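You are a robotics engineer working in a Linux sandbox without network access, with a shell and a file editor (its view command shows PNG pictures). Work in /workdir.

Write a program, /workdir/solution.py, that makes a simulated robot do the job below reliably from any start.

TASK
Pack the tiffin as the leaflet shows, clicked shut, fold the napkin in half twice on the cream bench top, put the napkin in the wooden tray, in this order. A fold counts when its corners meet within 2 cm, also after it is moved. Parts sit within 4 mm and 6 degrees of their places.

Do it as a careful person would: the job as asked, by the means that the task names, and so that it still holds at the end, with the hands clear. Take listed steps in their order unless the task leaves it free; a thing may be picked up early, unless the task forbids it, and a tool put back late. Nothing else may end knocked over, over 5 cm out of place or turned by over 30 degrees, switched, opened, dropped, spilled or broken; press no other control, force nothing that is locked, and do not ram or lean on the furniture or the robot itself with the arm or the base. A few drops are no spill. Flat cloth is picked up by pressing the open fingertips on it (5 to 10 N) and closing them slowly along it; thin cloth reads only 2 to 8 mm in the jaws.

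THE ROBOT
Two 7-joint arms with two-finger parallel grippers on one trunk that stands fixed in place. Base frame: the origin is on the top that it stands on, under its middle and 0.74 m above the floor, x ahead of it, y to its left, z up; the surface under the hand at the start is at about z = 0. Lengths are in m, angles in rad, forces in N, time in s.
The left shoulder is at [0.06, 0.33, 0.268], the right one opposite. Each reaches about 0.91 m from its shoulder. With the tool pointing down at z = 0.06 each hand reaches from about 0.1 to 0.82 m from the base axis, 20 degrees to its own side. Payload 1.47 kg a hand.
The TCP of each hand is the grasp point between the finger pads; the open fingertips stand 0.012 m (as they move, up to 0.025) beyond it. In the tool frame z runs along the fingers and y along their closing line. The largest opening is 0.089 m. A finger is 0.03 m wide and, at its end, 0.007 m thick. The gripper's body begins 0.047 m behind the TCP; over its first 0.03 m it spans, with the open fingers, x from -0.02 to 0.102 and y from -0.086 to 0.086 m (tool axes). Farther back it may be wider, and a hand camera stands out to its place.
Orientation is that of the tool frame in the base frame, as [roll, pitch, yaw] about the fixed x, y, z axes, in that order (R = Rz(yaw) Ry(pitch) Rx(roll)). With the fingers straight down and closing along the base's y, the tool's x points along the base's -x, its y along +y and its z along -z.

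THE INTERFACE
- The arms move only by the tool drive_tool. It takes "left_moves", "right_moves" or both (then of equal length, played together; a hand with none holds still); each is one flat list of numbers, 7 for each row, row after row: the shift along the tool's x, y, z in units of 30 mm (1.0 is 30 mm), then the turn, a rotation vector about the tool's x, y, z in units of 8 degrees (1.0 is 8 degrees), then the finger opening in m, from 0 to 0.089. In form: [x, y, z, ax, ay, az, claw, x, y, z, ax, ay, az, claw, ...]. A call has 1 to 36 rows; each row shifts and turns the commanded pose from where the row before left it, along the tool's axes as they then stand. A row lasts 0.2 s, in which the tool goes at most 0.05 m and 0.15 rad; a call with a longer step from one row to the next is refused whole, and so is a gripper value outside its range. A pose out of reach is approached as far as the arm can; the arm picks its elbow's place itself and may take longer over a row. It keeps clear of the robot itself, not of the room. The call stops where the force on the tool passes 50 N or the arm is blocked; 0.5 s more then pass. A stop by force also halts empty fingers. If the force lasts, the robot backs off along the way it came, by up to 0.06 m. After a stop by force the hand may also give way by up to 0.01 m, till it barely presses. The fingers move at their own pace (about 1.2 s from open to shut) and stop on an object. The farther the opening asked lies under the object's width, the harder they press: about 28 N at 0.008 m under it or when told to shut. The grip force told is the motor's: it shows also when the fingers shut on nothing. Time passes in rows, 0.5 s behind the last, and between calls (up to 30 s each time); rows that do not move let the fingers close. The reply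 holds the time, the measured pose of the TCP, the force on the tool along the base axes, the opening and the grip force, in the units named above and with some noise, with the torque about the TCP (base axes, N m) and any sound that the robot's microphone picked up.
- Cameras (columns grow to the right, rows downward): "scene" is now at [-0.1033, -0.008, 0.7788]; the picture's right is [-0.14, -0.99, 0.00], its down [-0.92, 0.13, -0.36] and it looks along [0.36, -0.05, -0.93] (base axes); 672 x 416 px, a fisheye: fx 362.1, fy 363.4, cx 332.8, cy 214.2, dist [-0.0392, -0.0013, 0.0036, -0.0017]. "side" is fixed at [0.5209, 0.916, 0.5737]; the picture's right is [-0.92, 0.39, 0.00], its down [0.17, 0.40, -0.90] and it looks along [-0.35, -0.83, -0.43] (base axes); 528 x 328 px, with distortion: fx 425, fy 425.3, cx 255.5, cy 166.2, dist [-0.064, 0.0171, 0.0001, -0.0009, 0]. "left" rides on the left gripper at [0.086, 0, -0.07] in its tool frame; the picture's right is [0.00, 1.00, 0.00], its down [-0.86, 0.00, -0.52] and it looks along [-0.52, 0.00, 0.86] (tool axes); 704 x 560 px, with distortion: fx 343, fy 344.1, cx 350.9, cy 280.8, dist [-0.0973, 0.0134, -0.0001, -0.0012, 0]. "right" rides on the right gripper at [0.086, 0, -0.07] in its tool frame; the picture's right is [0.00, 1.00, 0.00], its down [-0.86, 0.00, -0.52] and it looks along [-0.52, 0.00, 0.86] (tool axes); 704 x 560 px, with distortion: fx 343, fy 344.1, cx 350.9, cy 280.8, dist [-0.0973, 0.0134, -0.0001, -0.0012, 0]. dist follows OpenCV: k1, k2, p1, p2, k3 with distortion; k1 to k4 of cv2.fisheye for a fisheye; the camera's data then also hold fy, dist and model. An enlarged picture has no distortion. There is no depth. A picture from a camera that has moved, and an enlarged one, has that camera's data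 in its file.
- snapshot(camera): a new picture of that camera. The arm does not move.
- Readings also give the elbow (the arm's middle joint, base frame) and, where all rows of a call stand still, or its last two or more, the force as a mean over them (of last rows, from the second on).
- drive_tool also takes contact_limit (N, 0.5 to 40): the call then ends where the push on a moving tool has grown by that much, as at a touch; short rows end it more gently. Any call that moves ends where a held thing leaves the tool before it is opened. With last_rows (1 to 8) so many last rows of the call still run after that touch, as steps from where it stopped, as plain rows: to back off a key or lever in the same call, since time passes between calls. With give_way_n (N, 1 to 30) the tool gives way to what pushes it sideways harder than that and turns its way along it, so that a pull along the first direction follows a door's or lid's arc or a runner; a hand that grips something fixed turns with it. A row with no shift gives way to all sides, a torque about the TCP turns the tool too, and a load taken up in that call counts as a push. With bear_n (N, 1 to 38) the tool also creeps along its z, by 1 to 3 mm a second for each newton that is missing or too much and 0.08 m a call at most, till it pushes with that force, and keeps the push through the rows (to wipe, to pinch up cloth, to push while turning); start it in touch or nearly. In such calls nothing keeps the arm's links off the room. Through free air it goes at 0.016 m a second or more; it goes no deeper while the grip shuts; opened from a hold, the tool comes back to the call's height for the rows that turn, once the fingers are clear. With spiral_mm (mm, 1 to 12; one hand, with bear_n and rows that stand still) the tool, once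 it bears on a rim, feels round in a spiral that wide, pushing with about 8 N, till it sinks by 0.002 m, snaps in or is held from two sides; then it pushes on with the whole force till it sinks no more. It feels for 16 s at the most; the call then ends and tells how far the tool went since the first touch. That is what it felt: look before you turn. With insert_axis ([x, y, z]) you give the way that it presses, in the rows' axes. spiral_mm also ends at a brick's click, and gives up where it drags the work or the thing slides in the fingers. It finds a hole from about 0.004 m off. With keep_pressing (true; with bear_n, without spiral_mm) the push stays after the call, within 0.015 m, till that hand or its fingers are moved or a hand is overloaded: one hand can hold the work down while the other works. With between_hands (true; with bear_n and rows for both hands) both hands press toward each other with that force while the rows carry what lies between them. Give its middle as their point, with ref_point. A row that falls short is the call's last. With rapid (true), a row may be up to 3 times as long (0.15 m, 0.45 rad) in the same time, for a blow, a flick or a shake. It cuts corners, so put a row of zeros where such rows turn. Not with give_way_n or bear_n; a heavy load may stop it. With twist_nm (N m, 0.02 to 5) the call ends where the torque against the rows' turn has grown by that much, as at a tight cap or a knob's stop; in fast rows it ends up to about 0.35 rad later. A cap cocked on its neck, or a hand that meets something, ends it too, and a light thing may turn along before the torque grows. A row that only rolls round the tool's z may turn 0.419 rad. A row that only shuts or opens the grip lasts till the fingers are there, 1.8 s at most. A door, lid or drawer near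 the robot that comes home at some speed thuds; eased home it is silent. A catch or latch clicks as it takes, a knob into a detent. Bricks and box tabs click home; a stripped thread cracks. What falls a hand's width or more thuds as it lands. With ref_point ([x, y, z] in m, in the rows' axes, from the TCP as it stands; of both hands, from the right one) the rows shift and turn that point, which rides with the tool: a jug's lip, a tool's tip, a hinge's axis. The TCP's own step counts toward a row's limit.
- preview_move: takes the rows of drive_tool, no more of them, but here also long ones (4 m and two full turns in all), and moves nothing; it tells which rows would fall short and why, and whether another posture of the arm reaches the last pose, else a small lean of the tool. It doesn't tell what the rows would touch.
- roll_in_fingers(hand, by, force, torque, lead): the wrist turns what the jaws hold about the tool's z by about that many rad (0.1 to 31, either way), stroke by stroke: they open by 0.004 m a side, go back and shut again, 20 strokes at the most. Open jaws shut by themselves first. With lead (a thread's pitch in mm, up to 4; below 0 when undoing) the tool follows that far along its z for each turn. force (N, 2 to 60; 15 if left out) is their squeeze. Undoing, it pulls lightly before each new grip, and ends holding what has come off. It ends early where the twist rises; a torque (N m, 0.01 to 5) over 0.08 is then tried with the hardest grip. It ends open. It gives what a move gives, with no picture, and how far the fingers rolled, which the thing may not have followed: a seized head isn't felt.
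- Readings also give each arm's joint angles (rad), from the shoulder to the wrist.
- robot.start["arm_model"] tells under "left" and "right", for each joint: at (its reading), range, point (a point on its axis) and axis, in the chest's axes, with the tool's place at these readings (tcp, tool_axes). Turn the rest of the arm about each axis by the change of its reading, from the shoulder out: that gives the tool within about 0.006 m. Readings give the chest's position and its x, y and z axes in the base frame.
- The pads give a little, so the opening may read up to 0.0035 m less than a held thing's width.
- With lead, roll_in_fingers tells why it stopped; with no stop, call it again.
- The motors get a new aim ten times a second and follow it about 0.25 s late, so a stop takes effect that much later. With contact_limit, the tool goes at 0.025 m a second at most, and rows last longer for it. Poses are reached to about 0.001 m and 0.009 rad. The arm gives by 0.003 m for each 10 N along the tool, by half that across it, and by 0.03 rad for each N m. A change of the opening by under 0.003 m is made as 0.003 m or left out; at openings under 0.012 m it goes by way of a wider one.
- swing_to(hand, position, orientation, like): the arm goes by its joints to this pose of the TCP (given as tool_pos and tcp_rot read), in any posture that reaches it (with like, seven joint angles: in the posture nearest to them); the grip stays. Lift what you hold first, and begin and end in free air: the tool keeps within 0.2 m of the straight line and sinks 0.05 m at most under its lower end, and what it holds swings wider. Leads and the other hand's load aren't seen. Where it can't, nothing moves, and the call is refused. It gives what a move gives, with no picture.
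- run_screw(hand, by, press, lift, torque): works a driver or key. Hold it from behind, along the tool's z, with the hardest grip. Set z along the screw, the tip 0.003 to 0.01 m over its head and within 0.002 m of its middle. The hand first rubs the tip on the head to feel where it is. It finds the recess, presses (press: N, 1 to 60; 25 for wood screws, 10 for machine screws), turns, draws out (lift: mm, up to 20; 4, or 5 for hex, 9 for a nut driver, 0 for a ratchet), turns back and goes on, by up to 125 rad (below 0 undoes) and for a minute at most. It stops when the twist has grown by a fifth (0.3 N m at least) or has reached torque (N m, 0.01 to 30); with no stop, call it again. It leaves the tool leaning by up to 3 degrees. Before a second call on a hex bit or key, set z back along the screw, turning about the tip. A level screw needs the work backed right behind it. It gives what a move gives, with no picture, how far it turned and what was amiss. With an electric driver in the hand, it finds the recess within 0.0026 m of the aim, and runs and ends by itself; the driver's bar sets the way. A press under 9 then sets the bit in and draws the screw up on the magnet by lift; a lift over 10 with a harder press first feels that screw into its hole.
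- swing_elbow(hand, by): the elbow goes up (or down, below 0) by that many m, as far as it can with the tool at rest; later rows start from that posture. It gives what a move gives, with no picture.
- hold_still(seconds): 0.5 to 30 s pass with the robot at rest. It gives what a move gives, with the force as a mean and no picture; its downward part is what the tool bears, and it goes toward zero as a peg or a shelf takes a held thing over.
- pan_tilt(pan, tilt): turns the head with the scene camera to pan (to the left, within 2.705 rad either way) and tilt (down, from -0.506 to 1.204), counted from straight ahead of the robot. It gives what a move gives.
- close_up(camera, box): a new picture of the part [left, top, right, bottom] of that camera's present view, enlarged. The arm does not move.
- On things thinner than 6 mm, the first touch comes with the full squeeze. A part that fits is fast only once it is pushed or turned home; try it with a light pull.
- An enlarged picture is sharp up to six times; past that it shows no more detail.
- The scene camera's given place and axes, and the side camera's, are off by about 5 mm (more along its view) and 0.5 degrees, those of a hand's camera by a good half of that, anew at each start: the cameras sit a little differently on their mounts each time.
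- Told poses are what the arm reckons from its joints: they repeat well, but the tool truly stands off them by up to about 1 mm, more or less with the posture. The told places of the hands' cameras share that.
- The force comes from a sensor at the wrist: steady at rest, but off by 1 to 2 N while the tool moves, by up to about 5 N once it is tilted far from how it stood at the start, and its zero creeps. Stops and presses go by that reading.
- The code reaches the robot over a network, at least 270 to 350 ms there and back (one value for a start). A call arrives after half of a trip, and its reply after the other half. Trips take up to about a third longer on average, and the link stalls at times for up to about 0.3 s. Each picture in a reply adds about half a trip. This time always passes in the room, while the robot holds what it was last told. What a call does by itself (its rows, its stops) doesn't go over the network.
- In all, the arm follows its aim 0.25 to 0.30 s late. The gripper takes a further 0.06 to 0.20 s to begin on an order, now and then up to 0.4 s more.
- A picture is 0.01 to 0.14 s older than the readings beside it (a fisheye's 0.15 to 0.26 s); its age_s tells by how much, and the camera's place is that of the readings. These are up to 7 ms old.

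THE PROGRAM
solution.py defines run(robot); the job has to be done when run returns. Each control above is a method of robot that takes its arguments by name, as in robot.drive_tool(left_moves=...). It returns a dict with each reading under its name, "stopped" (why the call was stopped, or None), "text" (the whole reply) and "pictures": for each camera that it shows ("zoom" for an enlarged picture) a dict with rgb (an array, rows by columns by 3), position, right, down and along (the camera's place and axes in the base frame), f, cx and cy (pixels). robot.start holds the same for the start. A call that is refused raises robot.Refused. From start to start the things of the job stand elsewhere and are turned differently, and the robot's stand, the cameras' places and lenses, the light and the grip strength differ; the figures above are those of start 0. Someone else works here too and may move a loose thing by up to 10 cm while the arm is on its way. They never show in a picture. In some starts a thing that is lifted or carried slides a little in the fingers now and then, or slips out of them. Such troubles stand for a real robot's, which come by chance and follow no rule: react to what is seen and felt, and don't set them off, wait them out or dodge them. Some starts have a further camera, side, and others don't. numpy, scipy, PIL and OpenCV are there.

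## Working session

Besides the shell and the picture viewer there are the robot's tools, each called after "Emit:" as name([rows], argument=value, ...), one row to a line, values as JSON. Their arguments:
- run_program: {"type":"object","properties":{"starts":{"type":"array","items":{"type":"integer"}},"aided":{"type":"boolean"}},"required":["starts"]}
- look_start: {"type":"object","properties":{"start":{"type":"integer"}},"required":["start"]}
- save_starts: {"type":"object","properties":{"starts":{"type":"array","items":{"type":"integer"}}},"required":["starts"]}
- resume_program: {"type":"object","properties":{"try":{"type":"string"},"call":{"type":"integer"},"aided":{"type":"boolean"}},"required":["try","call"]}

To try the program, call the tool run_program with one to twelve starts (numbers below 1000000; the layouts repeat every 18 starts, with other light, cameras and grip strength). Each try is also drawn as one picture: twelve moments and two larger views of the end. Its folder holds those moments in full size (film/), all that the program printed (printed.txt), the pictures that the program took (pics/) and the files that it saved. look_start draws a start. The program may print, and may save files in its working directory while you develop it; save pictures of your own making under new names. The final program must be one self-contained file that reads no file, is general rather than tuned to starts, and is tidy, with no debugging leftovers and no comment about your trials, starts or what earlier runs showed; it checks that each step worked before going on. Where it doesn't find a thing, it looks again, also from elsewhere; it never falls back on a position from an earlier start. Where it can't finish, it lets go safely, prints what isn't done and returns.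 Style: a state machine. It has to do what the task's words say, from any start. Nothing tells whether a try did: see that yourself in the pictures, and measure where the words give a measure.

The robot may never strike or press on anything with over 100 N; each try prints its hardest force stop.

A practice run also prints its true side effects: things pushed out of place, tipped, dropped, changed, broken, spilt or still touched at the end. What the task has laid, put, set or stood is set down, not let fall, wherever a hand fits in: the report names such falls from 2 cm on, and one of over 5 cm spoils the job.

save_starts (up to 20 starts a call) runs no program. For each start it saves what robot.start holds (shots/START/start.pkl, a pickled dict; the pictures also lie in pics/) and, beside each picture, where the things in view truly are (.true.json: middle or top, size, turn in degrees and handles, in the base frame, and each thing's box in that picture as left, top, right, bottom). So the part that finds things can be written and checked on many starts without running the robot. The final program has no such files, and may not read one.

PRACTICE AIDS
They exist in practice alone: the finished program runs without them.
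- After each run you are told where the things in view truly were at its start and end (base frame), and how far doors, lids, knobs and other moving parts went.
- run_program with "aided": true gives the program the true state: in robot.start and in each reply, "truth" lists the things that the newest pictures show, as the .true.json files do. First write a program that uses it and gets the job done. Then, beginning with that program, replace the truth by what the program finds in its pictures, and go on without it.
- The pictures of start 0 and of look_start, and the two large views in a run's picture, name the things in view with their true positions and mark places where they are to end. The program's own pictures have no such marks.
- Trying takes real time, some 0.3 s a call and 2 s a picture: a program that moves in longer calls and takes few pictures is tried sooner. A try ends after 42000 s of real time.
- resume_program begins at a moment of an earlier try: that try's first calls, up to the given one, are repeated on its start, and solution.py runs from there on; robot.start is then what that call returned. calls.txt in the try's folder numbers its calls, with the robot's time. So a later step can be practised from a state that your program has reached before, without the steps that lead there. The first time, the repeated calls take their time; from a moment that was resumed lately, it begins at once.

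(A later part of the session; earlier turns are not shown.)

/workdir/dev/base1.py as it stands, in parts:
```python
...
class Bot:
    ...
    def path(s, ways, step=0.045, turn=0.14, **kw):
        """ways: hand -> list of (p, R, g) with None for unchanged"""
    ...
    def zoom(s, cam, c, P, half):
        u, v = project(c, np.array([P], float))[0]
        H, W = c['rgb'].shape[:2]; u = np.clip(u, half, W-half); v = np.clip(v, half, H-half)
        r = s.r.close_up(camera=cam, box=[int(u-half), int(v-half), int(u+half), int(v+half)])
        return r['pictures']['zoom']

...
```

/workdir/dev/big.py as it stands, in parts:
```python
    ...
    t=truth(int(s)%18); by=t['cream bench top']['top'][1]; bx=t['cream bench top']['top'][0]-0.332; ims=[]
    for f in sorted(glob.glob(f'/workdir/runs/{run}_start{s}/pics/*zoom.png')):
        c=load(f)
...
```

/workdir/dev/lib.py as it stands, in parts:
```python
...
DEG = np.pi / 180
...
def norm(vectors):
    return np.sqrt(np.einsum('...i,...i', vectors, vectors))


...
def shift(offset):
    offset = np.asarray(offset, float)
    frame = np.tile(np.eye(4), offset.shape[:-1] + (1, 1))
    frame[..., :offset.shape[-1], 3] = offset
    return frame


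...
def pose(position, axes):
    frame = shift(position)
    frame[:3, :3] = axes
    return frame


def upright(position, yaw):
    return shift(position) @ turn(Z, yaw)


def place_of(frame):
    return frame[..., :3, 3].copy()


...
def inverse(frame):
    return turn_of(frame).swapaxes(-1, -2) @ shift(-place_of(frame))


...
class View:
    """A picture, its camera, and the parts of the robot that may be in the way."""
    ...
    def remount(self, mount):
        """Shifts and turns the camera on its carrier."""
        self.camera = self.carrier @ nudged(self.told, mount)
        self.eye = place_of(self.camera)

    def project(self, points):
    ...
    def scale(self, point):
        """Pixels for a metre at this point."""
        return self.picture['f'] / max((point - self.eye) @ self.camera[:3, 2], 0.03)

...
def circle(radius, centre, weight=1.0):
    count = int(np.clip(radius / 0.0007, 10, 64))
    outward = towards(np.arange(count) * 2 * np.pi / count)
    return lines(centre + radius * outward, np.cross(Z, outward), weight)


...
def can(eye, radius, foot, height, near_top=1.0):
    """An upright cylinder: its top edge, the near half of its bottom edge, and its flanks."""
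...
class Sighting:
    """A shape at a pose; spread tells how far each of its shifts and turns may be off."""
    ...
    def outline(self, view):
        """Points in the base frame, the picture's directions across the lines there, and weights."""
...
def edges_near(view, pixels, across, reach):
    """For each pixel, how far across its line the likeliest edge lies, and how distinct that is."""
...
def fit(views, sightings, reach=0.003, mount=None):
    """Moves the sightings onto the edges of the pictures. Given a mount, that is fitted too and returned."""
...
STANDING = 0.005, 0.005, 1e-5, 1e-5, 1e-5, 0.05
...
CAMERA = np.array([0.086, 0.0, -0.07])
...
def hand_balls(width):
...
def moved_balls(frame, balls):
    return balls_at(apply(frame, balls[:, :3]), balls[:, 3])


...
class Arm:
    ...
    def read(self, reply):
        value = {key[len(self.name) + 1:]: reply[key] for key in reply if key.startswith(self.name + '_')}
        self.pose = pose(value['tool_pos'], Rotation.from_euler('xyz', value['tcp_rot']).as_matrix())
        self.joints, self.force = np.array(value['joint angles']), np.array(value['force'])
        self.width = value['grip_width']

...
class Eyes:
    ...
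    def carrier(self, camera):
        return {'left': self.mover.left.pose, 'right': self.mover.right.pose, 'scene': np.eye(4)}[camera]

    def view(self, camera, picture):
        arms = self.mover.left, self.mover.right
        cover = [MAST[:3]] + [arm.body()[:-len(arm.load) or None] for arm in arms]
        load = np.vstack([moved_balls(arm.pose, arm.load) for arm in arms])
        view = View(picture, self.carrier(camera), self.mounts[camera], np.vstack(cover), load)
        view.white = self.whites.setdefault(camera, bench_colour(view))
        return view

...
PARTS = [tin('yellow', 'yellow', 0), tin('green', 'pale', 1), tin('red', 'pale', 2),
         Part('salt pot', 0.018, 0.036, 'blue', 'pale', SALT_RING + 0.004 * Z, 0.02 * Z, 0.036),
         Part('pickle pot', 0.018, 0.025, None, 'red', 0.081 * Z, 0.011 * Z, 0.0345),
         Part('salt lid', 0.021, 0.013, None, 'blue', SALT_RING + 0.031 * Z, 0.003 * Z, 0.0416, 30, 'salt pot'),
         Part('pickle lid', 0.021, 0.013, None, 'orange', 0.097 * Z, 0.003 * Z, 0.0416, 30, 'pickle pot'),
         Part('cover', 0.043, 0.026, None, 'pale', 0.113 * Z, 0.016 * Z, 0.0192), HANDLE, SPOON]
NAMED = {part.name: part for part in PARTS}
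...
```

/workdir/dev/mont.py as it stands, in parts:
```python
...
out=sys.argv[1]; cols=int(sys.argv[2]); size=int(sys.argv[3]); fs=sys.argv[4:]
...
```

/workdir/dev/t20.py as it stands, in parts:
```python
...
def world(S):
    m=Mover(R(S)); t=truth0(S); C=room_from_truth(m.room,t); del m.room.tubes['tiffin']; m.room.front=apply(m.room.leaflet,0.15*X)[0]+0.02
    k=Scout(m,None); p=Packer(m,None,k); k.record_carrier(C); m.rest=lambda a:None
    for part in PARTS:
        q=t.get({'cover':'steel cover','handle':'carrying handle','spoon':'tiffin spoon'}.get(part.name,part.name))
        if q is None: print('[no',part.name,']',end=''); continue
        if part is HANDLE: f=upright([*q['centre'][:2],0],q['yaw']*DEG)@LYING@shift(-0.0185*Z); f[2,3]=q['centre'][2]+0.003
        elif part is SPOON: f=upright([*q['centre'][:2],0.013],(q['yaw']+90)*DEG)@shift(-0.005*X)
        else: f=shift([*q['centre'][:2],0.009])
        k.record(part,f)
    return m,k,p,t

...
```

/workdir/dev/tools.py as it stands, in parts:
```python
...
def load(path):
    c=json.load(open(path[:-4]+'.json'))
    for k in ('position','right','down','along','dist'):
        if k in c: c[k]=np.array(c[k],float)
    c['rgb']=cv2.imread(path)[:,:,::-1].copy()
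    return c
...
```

```bash
cd /workdir && cat src/20_see.py; cut -c1-230 runs/079_start4/log.txt
```

```text
# ------------------------------------------------------------------ seeing

class View:
    """A picture, its camera, and the parts of the robot that may be in the way."""

    def __init__(self, picture, carrier, mount, cover, load):
        self.picture, self.rgb = picture, np.asarray(picture['rgb'], np.uint8)
        axes = np.array([picture[key] for key in ('right', 'down', 'along')]).T
        self.carrier, self.told = carrier, inverse(carrier) @ pose(picture['position'], axes)
        self.remount(mount)
        self.cover, self.load = cover[norm(cover[:, :3] - self.eye) > cover[:, 3] + 0.012], load
        self.tones = cv2.GaussianBlur(np.log(self.rgb.astype(np.float32) + 20), (0, 0), 0.9)
        self.grain = 0.003 + 3 * np.median(norm(self.tones[1:, :] - self.tones[:-1, :]))
        self.edges = edge_field(self.tones, self.grain)

    def remount(self, mount):
        """Shifts and turns the camera on its carrier."""
        self.camera = self.carrier @ nudged(self.told, mount)
        self.eye = place_of(self.camera)

    def project(self, points):
        lens, local = self.picture, (points - self.eye) @ self.camera[:3, :3]
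        x, y, depth = local[..., 0], local[..., 1], np.maximum(local[..., 2], 1e-3)
        if lens.get('model') == 'fisheye':
            away = np.hypot(x, y) + 1e-12
            angle = np.arctan2(away, depth)
            gain = angle * np.polyval([*lens['dist'][::-1], 1], angle ** 2) / away
            x, y = x * gain, y * gain
        else:
            k1, k2, p1, p2, k3 = lens.get('dist', np.zeros(5))
            x, y = np.clip(x / depth, -9, 9), np.clip(y / depth, -9, 9)
            square = x * x + y * y
            gain = np.polyval([k3, k2, k1, 1], np.minimum(square, 3))
            x, y = (x * gain + 2 * p1 * x * y + p2 * (square + 2 * x * x),
                    y * gain + 2 * p2 * x * y + p1 * (square + 2 * y * y))
        return np.stack([lens['cx'] + lens['f'] * x, lens['cy'] + lens.get('fy', lens['f']) * y], -1)

    def scale(self, point):
        """Pixels for a metre at this point."""
        return self.picture['f'] / max((point - self.eye) @ self.camera[:3, 2], 0.03)

    def inside(self, pixels):
        return ((pixels > 3) & (pixels < np.array(self.rgb.shape[1::-1]) - 4)).all(-1)

    def sees(self, points, held=False):
        balls = self.cover if held else np.vstack([self.cover, self.load])
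        rays, centres = points - self.eye, balls[:, :3] - self.eye
        lengths = norm(rays)[:, None]
        along = rays @ centres.T / lengths
        nearest = np.clip(along, 0, lengths)
        aside = norm(centres) ** 2 - 2 * nearest * along + nearest ** 2
        return (aside > (balls[:, 3] + 0.002) ** 2).all(1) & self.inside(self.project(points))

    def colours(self, points):
        return sample(self.rgb, self.project(points)).astype(float)

    def flattened(self, grid):
        """The picture redrawn on a grid of points, and where it really shows them."""
        coarse = grid[::4, ::4]
        seen = self.sees(coarse.reshape(-1, 3)).reshape(coarse.shape[:2]).astype(np.uint8)
        seen = cv2.resize(cv2.erode(seen, None), grid.shape[1::-1], interpolation=cv2.INTER_NEAREST)
        return self.colours(grid).astype(np.float32), seen > 0


def nudged(frame, change):
    return shift(place_of(frame) + change[:3]) @ spin(change[3:]) @ turn_of(frame)


def sample(image, pixels):
    flat = np.asarray(pixels, np.float32).reshape(-1, 2)
    padded = np.resize(flat, (len(flat) // 1024 + 1, 1024, 2))
    values = cv2.remap(image, padded, None, cv2.INTER_LINEAR, borderMode=cv2.BORDER_REPLICATE)
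    return values.reshape(-1, *image.shape[2:])[:len(flat)].reshape(*pixels.shape[:-1], *image.shape[2:])


def edge_field(tones, grain):
    """Cosine and sine of twice each pixel's edge direction, fading where the edge is within the grain."""
    dx, dy = (cv2.Sobel(tones, cv2.CV_32F, *order) / 8 for order in ((1, 0), (0, 1)))
    xx, yy, xy = (dx * dx).sum(2), (dy * dy).sum(2), (dx * dy).sum(2)
    return np.dstack([xx - yy, 2 * xy]) / (xx + yy + np.float32(grain) ** 2)[..., None]


def level_grid(low, high, height, pitch):
    x, y = np.meshgrid(np.arange(low[0], high[0], pitch), np.arange(low[1], high[1], pitch))
    return np.dstack([x, y, np.full_like(x, height)])


def peaks(scores, count, spacing):
    """Row and column of the highest local maxima."""
    scores = scores.astype(np.float32)
    rows, columns = np.nonzero(scores == cv2.dilate(scores, np.ones((2 * spacing + 1,) * 2, np.uint8)))
    return [(rows[i], columns[i]) for i in np.argsort(-scores[rows, columns])[:count]]


def find_circles(view, low, high, height, radii, count):
    """Likely middles of level, concentric circles."""
    pitch = 0.00125
    grid = level_grid(low, high, height, pitch)
    image, seen = view.flattened(grid)
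    field = edge_field(cv2.GaussianBlur(np.log(image + 20), (0, 0), 1.0), view.grain) * seen[..., None]
    reach = int(max(radii) / pitch) + 3
    y, x = np.mgrid[-reach:reach + 1, -reach:reach + 1] * pitch
    band = sum(np.exp(-0.5 * ((np.hypot(x, y) - radius) / pitch) ** 2) for radius in radii)
    twice = 2 * np.arctan2(y, x)
    scores = sum(cv2.filter2D(field[..., i], -1, band * wave(twice) / band.sum(), borderType=cv2.BORDER_CONSTANT)
                 for i, wave in enumerate((np.cos, np.sin)))
    return [grid[peak] for peak in peaks(scores, count, 6)]


def find_pattern(values, grid, pattern, reach, yaws, count=1):
    """Poses on the grid at which the values look most like pattern(x, y), with their scores."""
    pitch = grid[0, 1, 0] - grid[0, 0, 0]
    y, x = np.mgrid[-int(reach / pitch):int(reach / pitch) + 1, -int(reach / pitch):int(reach / pitch) + 1] * pitch
    scores = []
    for yaw in yaws:
        kernel = pattern(x * np.cos(yaw) + y * np.sin(yaw), y * np.cos(yaw) - x * np.sin(yaw)).astype(np.float32)
        kernel /= np.where(kernel > 0, kernel[kernel > 0].sum(), 1e-9 - kernel[kernel < 0].sum())
        scores.append(cv2.filter2D(values.astype(np.float32), -1, kernel, borderType=cv2.BORDER_CONSTANT))
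    best, which = np.max(scores, 0), np.argmax(scores, 0)
    return [(best[peak], upright(grid[peak], yaws[which[peak]])) for peak in peaks(best, count, 5)]


# Outlines are rows of a point, the line's direction there and a weight. A shape
# is a function that gives the outline as seen from an eye, in the thing's own frame.

def lines(points, directions, weights=1.0):
    points = np.asarray(points, float)
    return np.c_[points, unit(np.broadcast_to(directions, points.shape)), np.broadcast_to(weights, len(points))]


def circle(radius, centre, weight=1.0):
    count = int(np.clip(radius / 0.0007, 10, 64))
    outward = towards(np.arange(count) * 2 * np.pi / count)
    return lines(centre + radius * outward, np.cross(Z, outward), weight)


def polygon(corners, count, weight=1.0):
    corners, shares = np.array(corners, float), (np.arange(count)[:, None] + 0.5) / count
    return np.vstack([lines(a + shares * (b - a), b - a, weight) for a, b in zip(corners, np.roll(corners, -1, 0))])


def rectangle(centre, half_x, half_y, count, weight=1.0):
    return polygon(centre + np.array([[1, 1, 0], [-1, 1, 0], [-1, -1, 0], [1, -1, 0]]) * [half_x, half_y, 0],
                   count, weight)


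def rod(eye, path, radius):
    along = unit(np.gradient(path, axis=0))
    aside = unit(np.cross(along, eye - path))
    return np.vstack([lines(path + side * radius * aside, along) for side in (1, -1)])


def block(eye, centre, half):
    """The outer contour of a box."""
    faces, found = eye - centre, []
    for a, one, two in product(range(3), (1, -1), (1, -1)):
        b, c = (a + 1) % 3, (a + 2) % 3
        count = max(3, int(half[a] / 0.003))
        points = np.zeros((count, 3))
        points[:, a], points[:, b], points[:, c] = (np.arange(count) + 0.5) / count * 2 - 1, one, two
        if (one * faces[b] > half[b]) != (two * faces[c] > half[c]):
            found.append(lines(centre + points * half, np.eye(3)[a]))
    return np.vstack(found)


def can(eye, radius, foot, height, near_top=1.0):
    """An upright cylinder: its top edge, the near half of its bottom edge, and its flanks."""
    top, bottom = circle(radius, foot + height * Z), circle(radius, foot, 0.6)
    near = ((top[:, :2] - foot[:2]) * (eye[:2] - top[:, :2])).sum(1) > 0
    top[near, 6] = near_top
    away = norm(eye[:2] - foot[:2])
    spread = np.arccos(min(1.0, radius / (away + 1e-9)))
    heights = np.arange(0.004, height - 0.002, 0.005)[:, None] * Z
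    flanks = [lines(foot + radius * towards(heading(eye - foot) + side * spread) + heights, Z,
                    np.clip(away / radius - 1.3, 0, 1)) for side in (1, -1)]
    return np.vstack([top, bottom[near], *flanks])


def unscreened(eye, outline, radius, foot, height):
    """The outline without what an upright cylinder hides."""
    start, ray = outline[:, :3] - foot, eye - outline[:, :3]
    limit = (height - start[:, 2]) / np.where(ray[:, 2] > 1e-6, ray[:, 2], 1e-6)
    share = np.clip(-(start[:, :2] * ray[:, :2]).sum(1) / (norm(ray[:, :2]) ** 2 + 1e-12), 0, np.maximum(limit, 0))
    return outline[(limit < 0) | (norm(start[:, :2] + share[:, None] * ray[:, :2]) > radius)]


@dataclass
class Sighting:
    """A shape at a pose; spread tells how far each of its shifts and turns may be off."""
    shape: object
    pose: np.ndarray
    spread: tuple = (0.005, 0.005, 0.0005, 0.002, 0.002, 0.05)
    held: bool = False

    def outline(self, view):
        """Points in the base frame, the picture's directions across the lines there, and weights."""
        own = self.shape(apply(inverse(self.pose), view.eye))
        points, along = apply(self.pose, own[:, :3]), own[:, 3:6] @ self.pose[:3, :3].T
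        keep = view.sees(points, self.held) & (own[:, 6] > 0)
        points, along = points[keep], along[keep]
        across = unit(view.project(points + 1e-4 * along) - view.project(points))[:, ::-1] * [1, -1]
        return points, across, own[keep, 6], own[:, 6].sum()

    def scores(self, views, shifts, slack=0.0):
        """How well the outline lies on edges of the pictures, up to 1, for each shift."""
        total, count = np.zeros(len(shifts)), 1e-9
        for view in views:
            points, across, weights, whole = self.outline(view)
            if len(points):
                blur = slack * view.scale(points.mean(0))
                edges = cv2.GaussianBlur(view.edges, (0, 0), blur) if blur > 0.5 else view.edges
                twice = np.c_[across[:, 0] ** 2 - across[:, 1] ** 2, 2 * across[:, 0] * across[:, 1]]
                total += (sample(edges, view.project(points + shifts[:, None])) * twice).sum(2) @ weights
                count += weights.sum()
        return total / max(count, 0.5 * whole)

    def score(self, views):
        return self.scores(views, np.zeros((1, 3)))[0]

    def scan(self, views, reach, step=0.0012):
        """Shifts the sighting level, to where its outline fits best."""
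        shifts = level_grid((-reach, -reach), (reach + 1e-6, reach + 1e-6), 0, step).reshape(-1, 3)
        scores = self.scores(views, shifts, step / 2)
        self.pose = shift(shifts[scores.argmax()]) @ self.pose
        return scores.max()


def edges_near(view, pixels, across, reach):
    """For each pixel, how far across its line the likeliest edge lies, and how distinct that is."""
    step = max(0.5, reach / 10)
    offsets = np.arange(-reach - 2 * step, reach + 2.01 * step, step)
    profile = np.mean([sample(view.tones, (pixels + aside * across[:, ::-1] * [1, -1])[:, None]
                              + offsets[:, None] * across[:, None]) for aside in (-2, 0, 2)], axis=0)
    slope = norm(profile[:, 2:] - profile[:, :-2]) / (2 * step)
    before, at, after = slope[:, :-2], slope[:, 1:-1], slope[:, 2:]
    merit = np.minimum(at, 6 * view.grain) * np.exp(-(offsets[2:-2] / reach) ** 2) * (at >= before) * (at > after)
    best = np.arange(len(pixels)), merit.argmax(1)
    fine = 0.5 * (before[best] - after[best]) / (before[best] - 2 * at[best] + after[best] - 1e-9)
    return (offsets[2:-2][best[1]] + step * np.clip(fine, -1, 1),
            np.clip(at[best] / view.grain - 0.4, 0, 1) * (merit[best] > 0))


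def fit(views, sightings, reach=0.003, mount=None):
    """Moves the sightings onto the edges of the pictures. Given a mount, that is fitted too and returned."""
    spreads = np.concatenate([sighting.spread for sighting in sightings] + [[0.003] * 3 + [0.005] * 3])
    moved = np.zeros(len(spreads))
    for share in (1, 1, 0.6, 0.6, 0.35, 0.35, 0.2, 0.2, 0.2):
        normal, right = np.diag(spreads ** -2.0), -moved / spreads ** 2
        for view, (i, sighting) in product(views, enumerate(sightings)):
            points, across, weights, _ = sighting.outline(view)
            if len(points) < 4:
                continue
            pixels, scale = view.project(points), view.scale(points.mean(0))
            window = max(2.0, share * reach * scale)
            misses, clarity = edges_near(view, pixels, across, window)
            weights = weights * clarity / (1 + (2.5 * misses / window) ** 2) / (0.5 + 0.0005 * scale) ** 2
            pull = np.array([((view.project(points + 1e-5 * axis) - pixels) * across).sum(1) / 1e-5
                             for axis in (X, Y, Z)]).T
            jacobian = np.zeros((len(points), len(spreads)))
            jacobian[:, 6 * i:6 * i + 6] = np.c_[pull, np.cross(points - sighting.pose[:3, 3], pull)]
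            if mount is not None:
                axes = view.carrier[:3, :3]
                jacobian[:, -6:] = -np.c_[pull @ axes, np.cross(points - view.eye, pull) @ axes]
            normal += jacobian.T * weights @ jacobian
            right += jacobian.T @ (weights * misses)
        step = np.linalg.solve(normal, right)
        moved += step
        for sighting, change in zip(sightings, step.reshape(-1, 6)):
            sighting.pose = nudged(sighting.pose, change)
        if mount is not None:
            mount = mount + step[-6:]
            for view in views:
                view.remount(mount)
    return mount
13 survey [0.4, 0.91, 0.51]
13 carrier 0.32
13 DONE survey call 8
28 carrier 0.46
32 carrier 0.5
48 mount [3, 1, -4, 1, -6, 3] [0.75, 0.78, 0.78]
64 mount [1, 0, -1, -7, -6, -6] [0.55, 0.71]
64 DONE calibrate call 23
76 find spoon [2, 0, 0] (0.66, 1.0)
76 find handle [-1, 3, -1] (0.71, 1.0)
76 find cover [-1, -1, 0] (0.84, 1.0)
76 find pickle lid [0, 0, -1] (0.83, 1.0)
76 find salt lid [-1, 0, -1] (0.93, 1.0)
76 find pickle pot [1, 0, -1] (0.73, 1.0)
76 find salt pot [0, 0, 0] (0.86, 0.88)
76 find red tin [0, -1, 0] (0.88, 0.95)
76 find green tin [0, -2, 0] (0.79, 1.0)
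76 find yellow tin [1, -2, 0] (0.83, 1.0)
76 DONE search call 30
76 plan left 60 [-0.1 -0.2 -0.   2.5  0.   0.8  1. ]
89 confirm yellow tin [0, -2, 0] (0.71, 1.0)
91 confirm yellow tin [0, -2, 0] (0.74, 1.0)
98 grip 0.0064 [-0.3  0.3  0.1] [0.7 0.2 0.1]
106 check ([-1, -1], 0.1) 0.74
106 held [-1.3 -1.9 -1.7] [ 0.5 -0.8 -0. ] 0.85
119 touch -1.0 [ 0.   0.  -0.7]
122 pressed [-0.2  0.2 -1.9] [-1.1  1.   8.3] 
127 check ([-1, -1], 0.1) 0.52
127 seat yellow tin [0, -2, -1] (0.62, 0.95) [0, 2, -1] true [3, 0, 20] 0
127 DONE yellow tin call 53
127 plan left 30 [ 0.2 -0.1 -0.   2.4  0.   0.8  0.7]
137 confirm green tin [-1, -1, 0] (0.67, 1.0)
139 confirm green tin [-1, -2, 0] (0.67, 1.0)
146 grip 0.006 [0.4 0.1 0.6] [0.8 0.7 0.3]
154 check ([0, -1], -0.0) 0.55
154 held [-0.6 -1.5 -1.1] [0.5 0.5 0. ] 0.78
166 touch -0.6 [ 0.6  0.1 -1.6]
168 pressed [ 0.1  0.4 -0.9] [-1.8  0.7  6.6] 
173 check ([0, -1], 0.1) 0.61
173 seat green tin None (0.67, 0.5) None true [2, 1, 20] 0
173 SETBACK green tin the green tin does not sit in its place 
180 carrier 0.48
184 carrier 0.61
184 check ([-1, 0], 0.2) 0.64
184 seat green tin [0, -1, -1] (0.56, 1.0) [0, 2, -1] true [2, 1, 20] 0
184 DONE green tin call 85
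184 plan left 15 [ 0.1 -0.5 -0.   2.7 -0.   0.8  0.4]
196 confirm red tin [-1, -1, 0] (0.78, 1.0)
198 confirm red tin [-1, -1, 0] (0.7, 1.0)
204 grip 0.006 [ 0.2 -0.   0.1] [1.  0.4 0.2]
213 check ([0, -1], -0.1) 0.61
213 held [-1.3 -1.5 -1.2] [ 0.6 -0.3  0. ] 0.8
223 touch -1.3 [0.3 0.4 0.9]
226 pressed [-0.3 -1.7 -1.4] [0.  1.1 5.9] 
231 check ([0, -1], 0.1) 0.65
231 seat red tin [-1, 0, -2] (0.81, 1.0) [0, -1, -2] true [-1, -2, 20] 0
231 DONE red tin call 108
231 plan left -15 [ 0.1 -0.6  0.   2.9 -0.   1.1 -0.1]
240 confirm salt pot [0, -1, 0] (0.83, 1.0)
242 confirm salt pot [1, -1, 0] (0.79, 1.0)
249 grip 0.0357 [-0.1 -0.4  0.5] [0.5 0.2 0.5]
260 check ([0, -1], 0.0) 0.64
260 held [-1.1 -0.6 -0.3] [-0.1 -1.3 -0. ] 0.94
272 touch 1.6 [0.5 2.2 0.4]
275 pressed [-0.9 -0.7 -0.4] [-1.2  5.   8.9] 
280 check ([0, -1], 0.1) 0.58
280 seat salt pot [0, -1, 0] (0.66, 1.0) [0, -1, 0] true [1, -1, 18] 0
280 DONE salt pot call 132
280 plan left 45 [-0.3 -0.6 -0.   2.9  0.1  1.   0.4]
287 confirm pickle pot [0, -1, -1] (0.84, 1.0)
289 confirm pickle pot [0, -1, -1] (0.74, 1.0)
297 grip 0.0336 [0.  0.2 0.7] [0.3 0.6 0.8]
306 check ([0, -1], 0.0) 0.55
306 held [ 0.5 -0.7 -0.3] [ 0.9 -0.7 -0. ] 0.57
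317 touch 0.1 [0.5 0.5 0.9]
320 pressed [-0.4 -1.8 -0.1] [0.  1.6 7.2] 
324 check ([0, -1], -0.1) 0.6
324 seat pickle pot [0, -1, -1] (0.78, 1.0) [0, -2, -1] true [-1, -1, 13] 0
324 DONE pickle pot call 155
324 plan left -45 [ 0.7 -0.6 -0.   2.9 -0.   0.8 -0.1]
335 confirm salt lid [1, -2, -1] (0.67, 1.0)
337 confirm salt lid [0, -2, -1] (0.64, 1.0)
344 grip 0.0412 [ 0.2 -0.3  0.5] [0.4 0.2 0.6]
353 check ([0, -1], -0.1) 0.64
353 held [-0.8 -1.  -0.6] [-0.9 -1.6  0. ] 0.52
365 touch 0.1 [0.4 0.5 3.7]
368 pressed [ 1.9 -1.9 -3.2] [-5.1  7.9 29.3] heard: snap
374 check ([0, -3], 0.4) 0.52
374 seat salt lid [1, -2, 0] (0.6, 1.0) [0, 0, 0] true [1, -1, 6] 0
374 DONE salt lid call 179
374 plan right -75 [ 0.8  0.7  0.6  1.6 -0.4  1.   2.8]
387 confirm pickle lid [2, -2, -1] (0.65, 1.0)
389 confirm pickle lid [2, -2, -1] (0.54, 1.0)
397 grip 0.0407 [-0.2 -0.2  0.6] [-0.1 -0.2  0.3]
404 check ([2, -3], 1.2) 0.48
404 held [ 1.6 -1.2 -0.4] [-1.1 -0.7  0. ] 0.5
413 touch 8.2 [ 0.  -0.1 -0.1]
423 SETBACK pickle lid a move fell short (stopped in row 3 (right hand): it sank and bears again, or is held from two sides; the commanded pose is now the measured one) heard: snap
439 carrier 0.48
443 carrier 0.51
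443 check ([0, 1], -4.4) 0.53
443 seat pickle lid [0, 0, 0] (0.59, 1.0) [-5, 2, 0] true [-1, 6, 6] 0
443 SETBACK pickle lid the hands find no way to move the pickle lid 
454 SETBACK pickle lid the hands find no way to move the pickle lid 
```

```bash
cd /workdir && ls runs/079_start4 runs/079_start4/pics | head -70 | tr '\n' ' '; echo; python3 -c "
import json
d=json.load(open('shots/4/pics/000_scene.true.json'))
d=d if isinstance(d,list) else d.get('things',d)
for t in d:
    if t['name'] in('tiffin carrier','yellow tin'): print(t)
"; cat dev/fake.py; cat dev/t18.py; cut -c1-150 runs/079_start4/calls.txt | head -34
```

```text
runs/079_start4: calls.txt film film.png log.txt pics printed.txt solution.py state_calibrate.pkl state_green_tin.pkl state_pickle_pot.pkl state_red_tin.pkl state_salt_lid.pkl state_salt_pot.pkl state_search.pkl state_survey.pkl state_yellow_tin.pkl  runs/079_start4/pics: 000_left.json 000_left.png 000_right.json 000_right.png 000_scene.json 000_scene.png 000_side.json 000_side.png 007_scene.json 007_scene.png 008_left.json 008_left.png 009_right.json 009_right.png 012_zoom.json 012_zoom.png 014_zoom.json 014_zoom.png 017_zoom.json 017_zoom.png 019_zoom.json 019_zoom.png 022_zoom.json 022_zoom.png 026_zoom.json 026_zoom.png 029_zoom.json 029_zoom.png 033_left.json 033_left.png 035_left.json 035_left.png 038_left.json 038_left.png 042_zoom.json 042_zoom.png 044_zoom.json 044_zoom.png 055_zoom.json 055_zoom.png 056_zoom.json 056_zoom.png 066_zoom.json 066_zoom.png 067_zoom.json 067_zoom.png 072_zoom.json 072_zoom.png 074_zoom.json 074_zoom.png 084_zoom.json 
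{'name': 'tiffin carrier', 'centre': [0.328, 0.012, 0.077], 'size': [0.138, 0.16, 0.153], 'yaw': 55.0, 'tilt': 0, 'foot_top_z': [0.0, 0.153], 'box': [234, 190, 293, 251]}
{'name': 'yellow tin', 'centre': [0.467, 0.335, 0.029], 'size': [0.087, 0.087, 0.04], 'yaw': -90.0, 'tilt': 0, 'foot_top_z': [0.009, 0.049], 'box': [127, 188, 160, 222]}
# kinematic stand-in for the robot: python3 fake.py START [RUN] runs ../solution.py's run() without physics
import sys, pickle, glob, json, os, time, numpy as np
from scipy.spatial.transform import Rotation
S = int(sys.argv[1]); os.makedirs(f'/tmp/fk/{int(sys.argv[2]) if len(sys.argv) > 2 else 0:03d}_start{S}', exist_ok=True)
os.chdir(f'/tmp/fk/{int(sys.argv[2]) if len(sys.argv) > 2 else 0:03d}_start{S}')
G = {}; exec(compile(open('/workdir/solution.py').read(), 'solution.py', 'exec'), G)
class Fake:
    class Refused(Exception): pass
    def __init__(self, edits={}):
        self.start = pickle.load(open(f'/workdir/shots/{S % 18}/start.pkl', 'rb')); self.pics = self.start['pictures']; t = {}
        for f in glob.glob(f'/workdir/shots/{S % 18}/pics/*.true.json'):
            for k in json.load(open(f))['things']: t[k['name']] = k
        for n, d in edits.items(): t[n].update(d)
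        self.start['truth'] = self.truth = list(t.values()); self.arms = {n: G['Arm'](n, self.start) for n in ('left', 'right')}; self.t = 0; self.n = 0
    def reply(self, stopped=None, pics={}):
        r = dict(stopped=stopped, text='', pictures=pics, time_s=self.t, truth=self.truth); self.n += 1
        for n, a in self.arms.items():
            r.update({n + '_tool_pos': a.aim[:3, 3].tolist(), n + '_tcp_rot': Rotation.from_matrix(a.aim[:3, :3]).as_euler('xyz').tolist(), n + '_joint angles': a.joints.tolist(), n + '_force': [0, 0, 0], n + '_torque': [0, 0, 0], n + '_grip_width': max(a.opening, 0.002)})
        return r
    def drive_tool(self, **k):
        for n, a in self.arms.items():
            for row in np.reshape(k.get(n + '_moves', []), (-1, 7)):
                if np.linalg.norm(row[:3]) * 0.03 > 0.05 or np.linalg.norm(row[3:6]) * 8 * np.pi / 180 > 0.15 or not 0 <= row[6] <= 0.089: raise self.Refused(f'row {row}')
                a.aim = a.aim @ G['shift'](row[:3] * 0.03) @ G['spin'](row[3:6] * 8 * np.pi / 180); a.opening = row[6]
                j, ok = a.solve(a.aim[None], a.joints[None]); a.joints = j[0]; self.t += 0.2
                if not ok[0]: print('[fake: IK miss]', n, end=' ')
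        return self.reply('force on the tool changed' if 'contact_limit' in k else None)
    def swing_to(self, hand, position, orientation, like):
        a = self.arms[hand]; a.aim = G['pose'](position, Rotation.from_euler('xyz', orientation).as_matrix()); a.joints = np.array(like); self.t += 3
        return self.reply()
    def snapshot(self, camera): return self.reply(pics={camera: self.pics[camera]})
    def close_up(self, camera, box): return self.reply(pics={'zoom': self.pics[camera]})
    def __getattr__(self, name): return lambda **k: self.reply()
rb = Fake(eval(sys.argv[3]) if len(sys.argv) > 3 else {}); t0 = time.time(); G['run'](rb); print(f'\n[fake: {rb.n} calls, {rb.t:.0f} s robot, {time.time() - t0:.0f} s cpu]')
import sys, pickle, glob, json, time
exec(open('/workdir/dev/lib.py').read()); exec(open('/workdir/dev/x_common.py').read())
class R: pass
def mover(S):
    r = R(); r.start = pickle.load(open(f'/workdir/shots/{S}/start.pkl', 'rb')); t = {}
    for f in glob.glob(f'/workdir/shots/{S}/pics/*.true.json'):
        for k in json.load(open(f))['things']: t[k['name']] = k
    m = Mover(r); room_from_truth(m.room, t); del m.room.tubes['carrier']
    m.room.tubes['tiffin'] = [(*apply(m.room.board, (0.08, 0.05, 0))[:2], -1, 0.1, 0.195)]
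    return m, t
if __name__ == '__main__':
  for S in (0, 1, 2, 17):
    m, t = mover(S)
    for R_ in (0.8, 1.0):
        x, y, yaw, a = choices(np.arange(0.16, 0.46, 0.03), m.room.tray[1, 3] + np.arange(0.15, 0.7, 0.03), np.arange(-180, 180, 15) * DEG, (0.15, 0.25))
        sites = upright(vector(x, y), yaw)   # middle of the quarter; x = lay direction
        ok = m.room.free_top(apply(sites, rectangle(-0.02 * X, 0.11, 0.09, 4)[:, :3])).min(1) > 0.005
        sites, a, yaw = sites[ok], a[ok], yaw[ok]
        ends = np.where(abs(yaw) < np.pi / 2 + 0.01, 1, -1)
        pts = [(-0.09, 0.17, 0), (0.0, 0.1, R_ * 0.6), (0.055, 0.025, R_)]
        ways = [[by_tips(sites @ shift(vector(px, e * ends * 0.055, pz)) @ turn(Y, r) @ turn(X, -e * ends * a) @ pointing(e * ends * np.pi / 2), 0.02) for px, pz, r in pts] for e in (1, -1)]
        t0 = time.time(); g, _ = m.plan_both(ways, 0.02)
        print(S, R_, len(g), 'ok', (g > 0.003).sum(), {int(round(v / DEG)): int((g[yaw == v] > 0.003).sum()) for v in np.unique(yaw) if (g[yaw == v] > 0.003).any()}, round(time.time() - t0))
1 1.5 s drive_tool
2 4.8 s swing_to
3 8.7 s swing_to
4 11.0 s drive_tool
5 12.6 s pan_tilt
6 12.9 s snapshot
7 13.5 s snapshot
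8 14.1 s snapshot
9 28.1 s swing_to
10 28.5 s close_up
11 32.3 s swing_to
12 32.7 s close_up
13 39.9 s swing_to
14 40.3 s close_up
15 44.1 s swing_to
16 44.4 s close_up
17 47.8 s swing_to
18 48.2 s close_up
19 53.4 s swing_to
20 57.7 s swing_to
21 58.2 s close_up
22 64.3 s swing_to
23 64.7 s close_up
24 68.0 s swing_to
25 70.1 s swing_to
26 70.5 s snapshot
27 73.3 s swing_to
28 73.7 s snapshot
29 76.5 s swing_to
30 76.9 s snapshot
31 86.3 s swing_to
32 88.6 s drive_tool
33 89.0 s close_up
34 90.8 s drive_tool
```

```bash
cd /workdir && cat runs/079_start4/pics/017_zoom.json; echo; cat runs/079_start4/pics/033_left.json; echo; cat dev/mont.py; python3 dev/mont.py v/a.png 3 500 runs/079_start4/pics/0{17,19,22,44,55,56}_zoom.png
```

```text
{"position": [0.2459, -0.0808, 0.2849], "right": [-0.867, 0.4983, -0.0015], "down": [0.3908, 0.6817, 0.6185], "along": [0.3092, 0.5356, -0.7858], "f": 610.1, "cx": 353.7, "cy": 439.3, "age_s": 0.104}
{"position": [0.3501, 0.1589, 0.3776], "right": [-0.9395, -0.3426, -0.0007], "down": [-0.2934, 0.8032, 0.5185], "along": [-0.177, 0.4873, -0.8551], "f": 343.0, "cx": 350.9, "cy": 280.8, "fy": 344.1, "dist": [-0.0973, 0.0134, -0.0001, -0.0012, 0], "model": "radial", "age_s": 0.099}
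import sys,cv2,numpy as np,glob
# usage: mont.py out cols size [rot] files...
out=sys.argv[1]; cols=int(sys.argv[2]); size=int(sys.argv[3]); fs=sys.argv[4:]
rot=False
if fs[0]=='rot': rot=True; fs=fs[1:]
ims=[]
for f in fs:
    i=cv2.imread(f)
    if rot: i=i[::-1,::-1].copy()
    k=size/max(i.shape[:2]); i=cv2.resize(i,None,fx=k,fy=k,interpolation=cv2.INTER_AREA if k<1 else cv2.INTER_CUBIC)
    cv2.putText(i,f.split('/')[-1][:-4],(3,14),0,0.5,(0,255,0),1)
    ims.append(i)
H=max(i.shape[0] for i in ims); W=max(i.shape[1] for i in ims)
ims=[cv2.copyMakeBorder(i,0,H-i.shape[0],0,W-i.shape[1],0) for i in ims]
while len(ims)%cols: ims.append(np.zeros_like(ims[0]))
cv2.imwrite(out,np.vstack([np.hstack(ims[r:r+cols]) for r in range(0,len(ims),cols)]))
```

View /workdir/v/a.png

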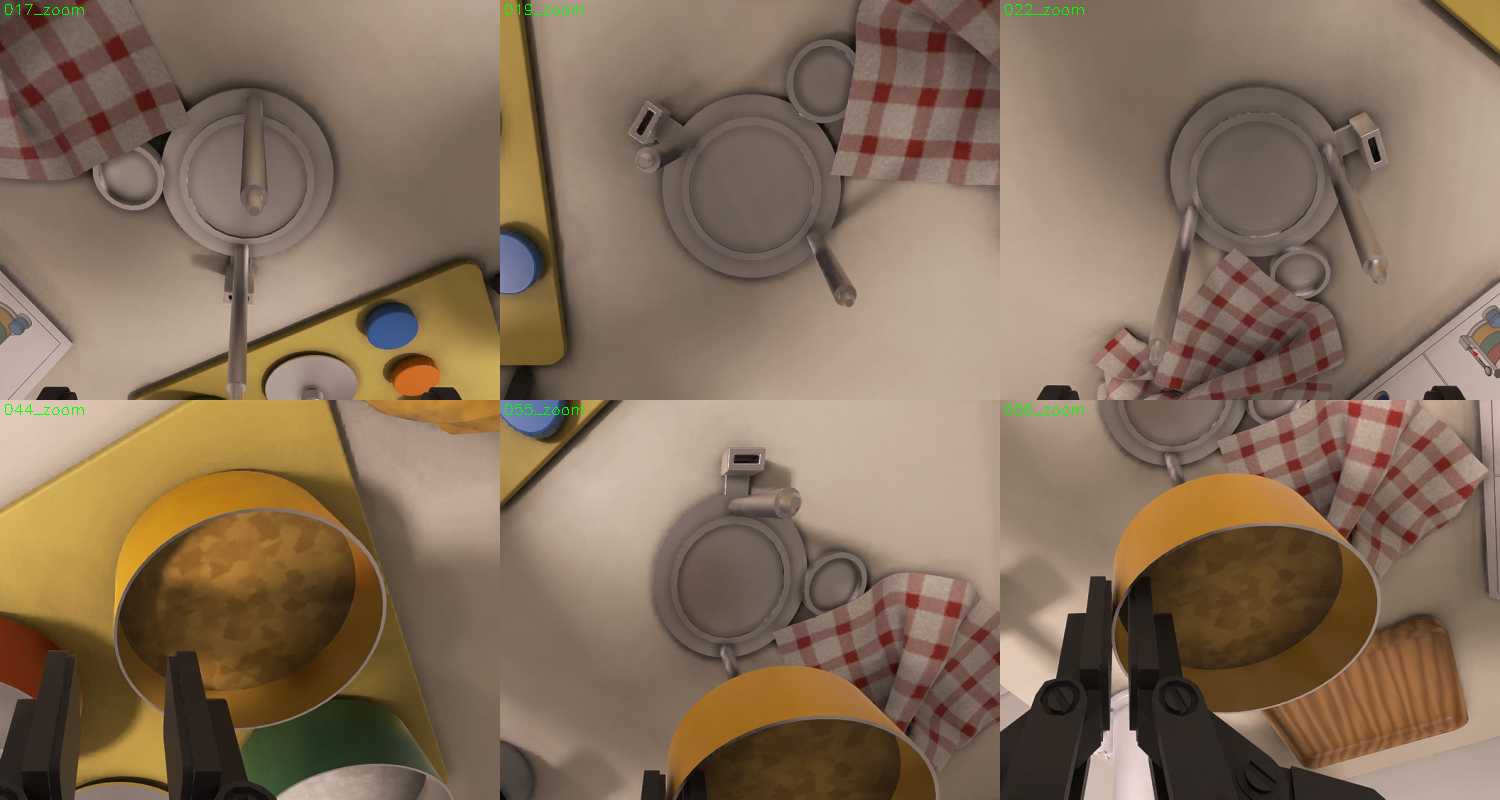

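```bash
cd /workdir && cat > dev/t24.py <<'E'
import sys, pickle, glob, json
exec(open('/workdir/dev/lib.py').read()); np.set_printoptions(precision=1, suppress=True, linewidth=200)
def loadview(path, cover_w=0.089):
    d = json.load(open(path + '.json')); d['rgb'] = cv2.imread(path + '.png')[..., ::-1].copy()
    cam = pose(d['position'], Rotation.from_matrix(np.array([d[k] for k in ('right', 'down', 'along')]).T).as_matrix())
    s, c = np.sin(31 * DEG), np.cos(31 * DEG)
    tool = cam @ inverse(pose(CAMERA, np.array([[0, 1, 0], [-c, 0, -s], [-s, 0, c]]).T))
    return View(d, tool, np.zeros(6), moved_balls(tool, hand_balls(cover_w)), np.zeros((0, 4)))
def truth(S):
    t = {}
    for f in glob.glob(f'/workdir/shots/{S}/pics/*.true.json'):
        for k in json.load(open(f))['things']: t[k['name']] = k
    return t
def true_carrier(t):
    t = t['tiffin carrier']; return upright([*t['centre'][:2], t['foot_top_z'][0]], t['yaw'] * DEG) @ shift([-0.011, 0.0218, 0])
def draw(view, sights, out, k=2):
    im = cv2.resize(view.rgb[..., ::-1], None, fx=k, fy=k, interpolation=cv2.INTER_CUBIC)
    for s in sights:
        for p in view.project(s.outline(view)[0]): cv2.circle(im, tuple(np.round((p + .5) * k - .5).astype(int)), 1, (0, 255, 0), -1)
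    cv2.imwrite(out, im)
if __name__ == '__main__':
    t = truth(4); C = true_carrier(t); R = '/workdir/runs/079_start4/pics/'
    def solve(names, extra=[]):
        views = [loadview(R + n) for n in names]
        s = [Sighting(carrier_shape, C, STANDING)] + [Sighting(NAMED[n].shape, shift([*t[n]['centre'][:2], 0.009]), STANDING) for n in extra]
        mount = np.array([3, 1, -4, 1, -6, 3]) / 1000
        for v in views: v.remount(mount)
        for r in (0.004, 0.002, 0.002): mount = fit(views, s, r, mount)
        print(len(names), mount * 1000, 'carrier', (place_of(s[0].pose) - place_of(C)) * 1000, [(place_of(x.pose) - t[n]['centre'])[:2] * 1000 for x, n in zip(s[1:], extra)])
        return views, s
    v, s = solve(['017_zoom', '019_zoom', '022_zoom']); draw(v[0], s, '/workdir/v/a.png'); 
    solve(['012_zoom', '014_zoom', '017_zoom', '019_zoom', '022_zoom'])
    solve(['012_zoom', '014_zoom', '017_zoom', '019_zoom', '022_zoom', '033_left', '035_left', '038_left'], ['yellow tin', 'green tin', 'red tin'])
    v, s = solve(['012_zoom', '014_zoom', '017_zoom', '019_zoom', '022_zoom', '033_left', '035_left', '038_left', '042_zoom', '044_zoom'], ['yellow tin', 'green tin', 'red tin'])
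    draw(v[-1], s, '/workdir/v/b.png')
    a, b = cv2.imread('/workdir/v/a.png'), cv2.imread('/workdir/v/b.png'); print(a.shape, b.shape)
    cv2.imwrite('/workdir/v/c.png', np.hstack([a[200:1100, 250:1050], b[150:1050, 250:1150]]))
E
python3 dev/t24.py
```

```text
3 [ 2.5  0.9 -4.2  0.7 -5.6  1. ] carrier [ 0.2 -0.6 -0. ] []
5 [ 3.1 -0.  -4.  -0.5 -7.6 -5.5] carrier [ 0.1 -0.7 -0. ] []
8 [ 2.6  0.2 -4.1 -0.4 -6.2 -3.6] carrier [ 0.1 -0.8  0. ] [array([-0.4, -0.6]), array([-0.3, -0.6]), array([-0.3, -0.5])]
10 [ 2.9  0.2 -3.9 -0.4 -7.4 -3.5] carrier [ 0.1 -0.7  0. ] [array([-0.5, -0.8]), array([-0.4, -0.7]), array([-0.4, -0.5])]
(1126, 1408, 3) (1126, 1408, 3)
```

View /workdir/v/c.png

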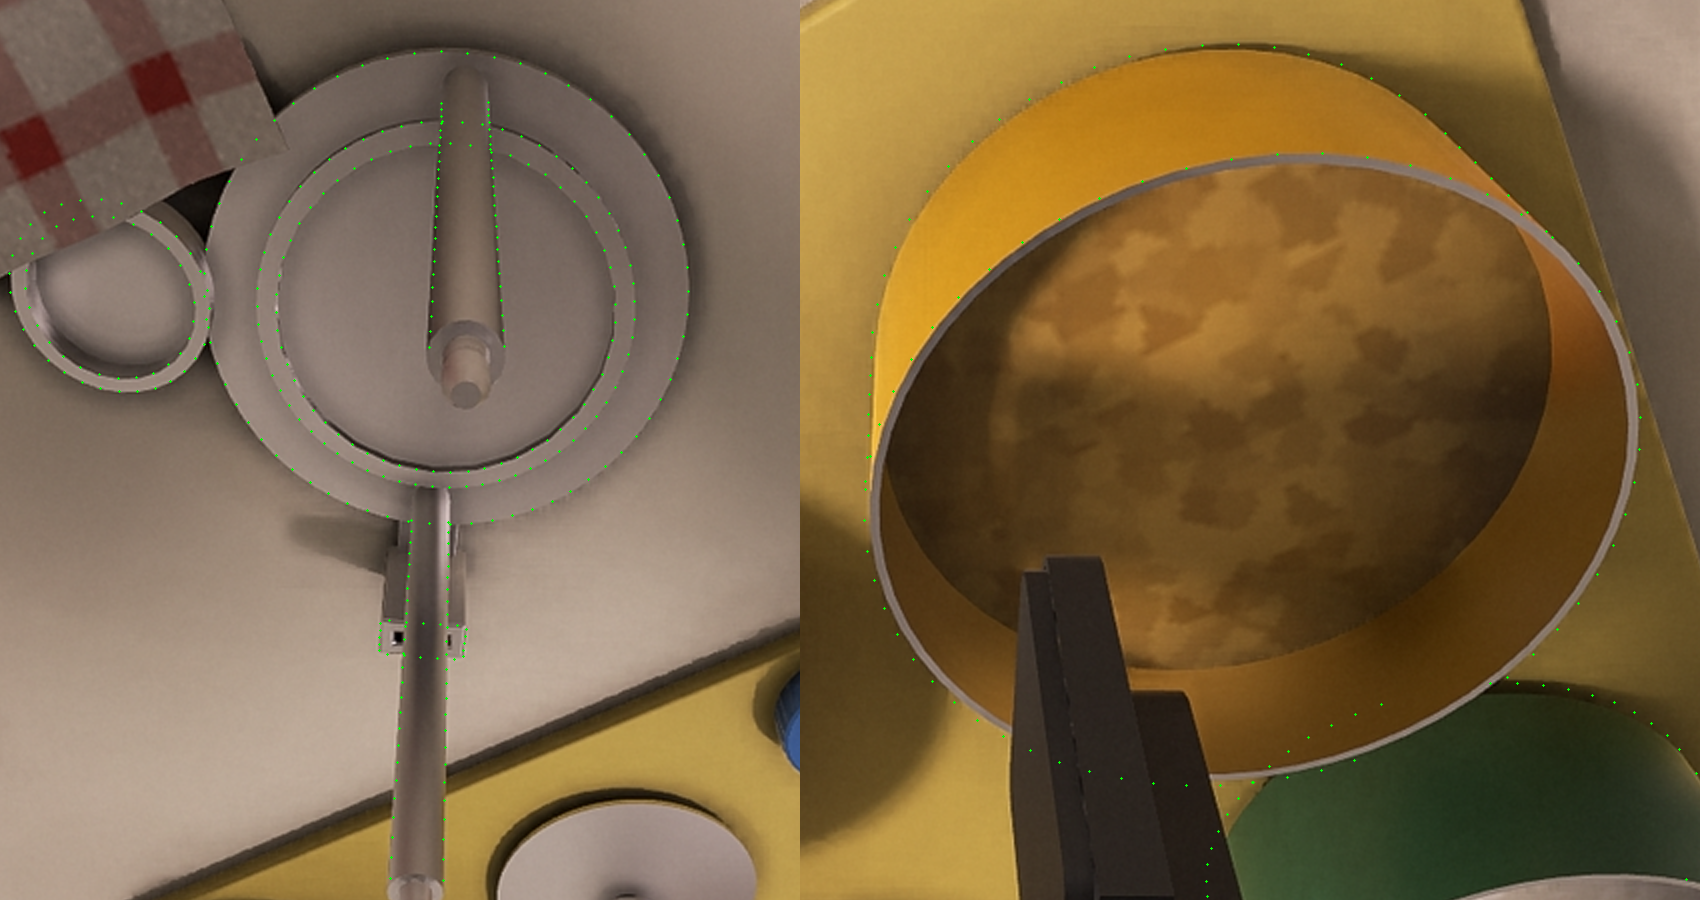

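```bash
cd /workdir && ls runs/079_start4/pics/*zoom.png | xargs -n1 basename | cut -c1-3 | tr '\n' ' '; cat > dev/t25.py <<'E'
exec(open('/workdir/dev/t24.py').read().split("if __name__")[0])
t = truth(4); R = '/workdir/runs/079_start4/pics/'; mount = np.array([2.7, 0.3, -4.1, -0.3, -6.4, -3]) / 1000
zs = sorted(os.path.basename(f)[:-4] for f in glob.glob(R + '*zoom.png')) if (os := __import__('os')) else 0
def resid(v, s):
    pts, across, w, _ = s.outline(v); px = v.project(pts); sc = v.scale(pts.mean(0))
    miss, clar = edges_near(v, px, across, max(2, 0.0012 * sc)); return pts, miss / sc * 1000, clar * w
for part in PARTS[:8]:
    k = t[{'cover': 'steel cover'}.get(part.name, part.name)]; c = np.array([*k['centre'][:2], 0.009])
    near = []
    for n in zs:
        v = loadview(R + n, 0.05); v.remount(mount)
        if norm(place_of(v.carrier)[:2] - c[:2]) < 0.05 and v.carrier[2, 3] < 0.15 and abs(v.project(c + 0.01 * Z) - (352, 280)).max() < 200: near.append((n, v))
    if not near: continue
    views = [v for _, v in near[:2]]; out = []
    for dr, dh in product((-0.001, -0.0005, 0, 0.0005), (-0.001, 0, 0.001)):
        s = Sighting(lambda eye: can(eye, part.radius + dr, 0.002 * Z, part.height + dh - 0.002), shift(c), STANDING)
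        fit(views, [s], 0.003); fit(views, [s], 0.0015)
        m = np.concatenate([resid(v, s)[1] for v in views]); w = np.concatenate([resid(v, s)[2] for v in views])
        out.append((round(float((w * np.minimum(abs(m), 0.8)).sum() / w.sum()), 3), dr * 1000, dh * 1000, ((place_of(s.pose) - c) * 1000)[:2].round(1).tolist()))
    print(part.name, [n for n, _ in near], k['size'], sorted(out)[:3])
E
python3 dev/t25.py; python3 dev/mont.py v/a.png 4 400 $(ls runs/079_start4/pics/*zoom.png | tail -26 | head -24)
```

```text
012 014 017 019 022 026 029 042 044 055 056 066 067 072 074 084 085 095 096 100 103 104 105 109 111 120 121 130 131 136 138 147 148 157 158 162 164 173 174 183 184 188 190 199 200 209 210 216 218 227 228 241 243 244 245 yellow tin ['042_zoom', '044_zoom'] [0.087, 0.087, 0.04] [(0.133, -0.5, 0, [-0.1, -0.7]), (0.142, 0, -1.0, [-0.3, -1.5]), (0.225, -1.0, 0, [0.2, -0.1])]
green tin ['072_zoom', '074_zoom'] [0.087, 0.087, 0.04] [(0.125, -0.5, 0, [-0.1, -0.7]), (0.16, 0, -1.0, [-0.7, -1.4]), (0.222, -0.5, -1.0, [-0.3, -1.0])]
red tin ['109_zoom', '111_zoom'] [0.087, 0.087, 0.04] [(0.134, -0.5, 0, [-0.1, -0.9]), (0.178, 0, -1.0, [-1.1, -0.8]), (0.227, -0.5, -1.0, [-0.4, -0.8])]
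salt pot ['136_zoom', '138_zoom'] [0.036, 0.036, 0.036] [(0.251, -0.5, 1.0, [1.0, -1.1]), (0.252, 0, -1.0, [-0.0, -0.9]), (0.266, -1.0, 1.0, [1.5, -0.8])]
pickle pot ['162_zoom', '164_zoom'] [0.036, 0.036, 0.025] [(0.229, -0.5, 1.0, [0.3, -0.1]), (0.247, -1.0, 1.0, [0.2, 0.4]), (0.29, 0, 0, [0.1, -0.5])]
salt lid ['188_zoom', '190_zoom'] [0.042, 0.042, 0.013] [(0.22, -0.5, 1.0, [1.0, -1.8]), (0.223, -0.5, -1.0, [-0.1, -0.9]), (0.225, -1.0, 1.0, [1.1, -1.7])]
pickle lid ['216_zoom', '218_zoom'] [0.042, 0.042, 0.013] [(0.19, -1.0, 0, [2.6, -0.3]), (0.199, -1.0, 1.0, [2.4, -0.8]), (0.204, -1.0, -1.0, [2.4, 0.4])]
```

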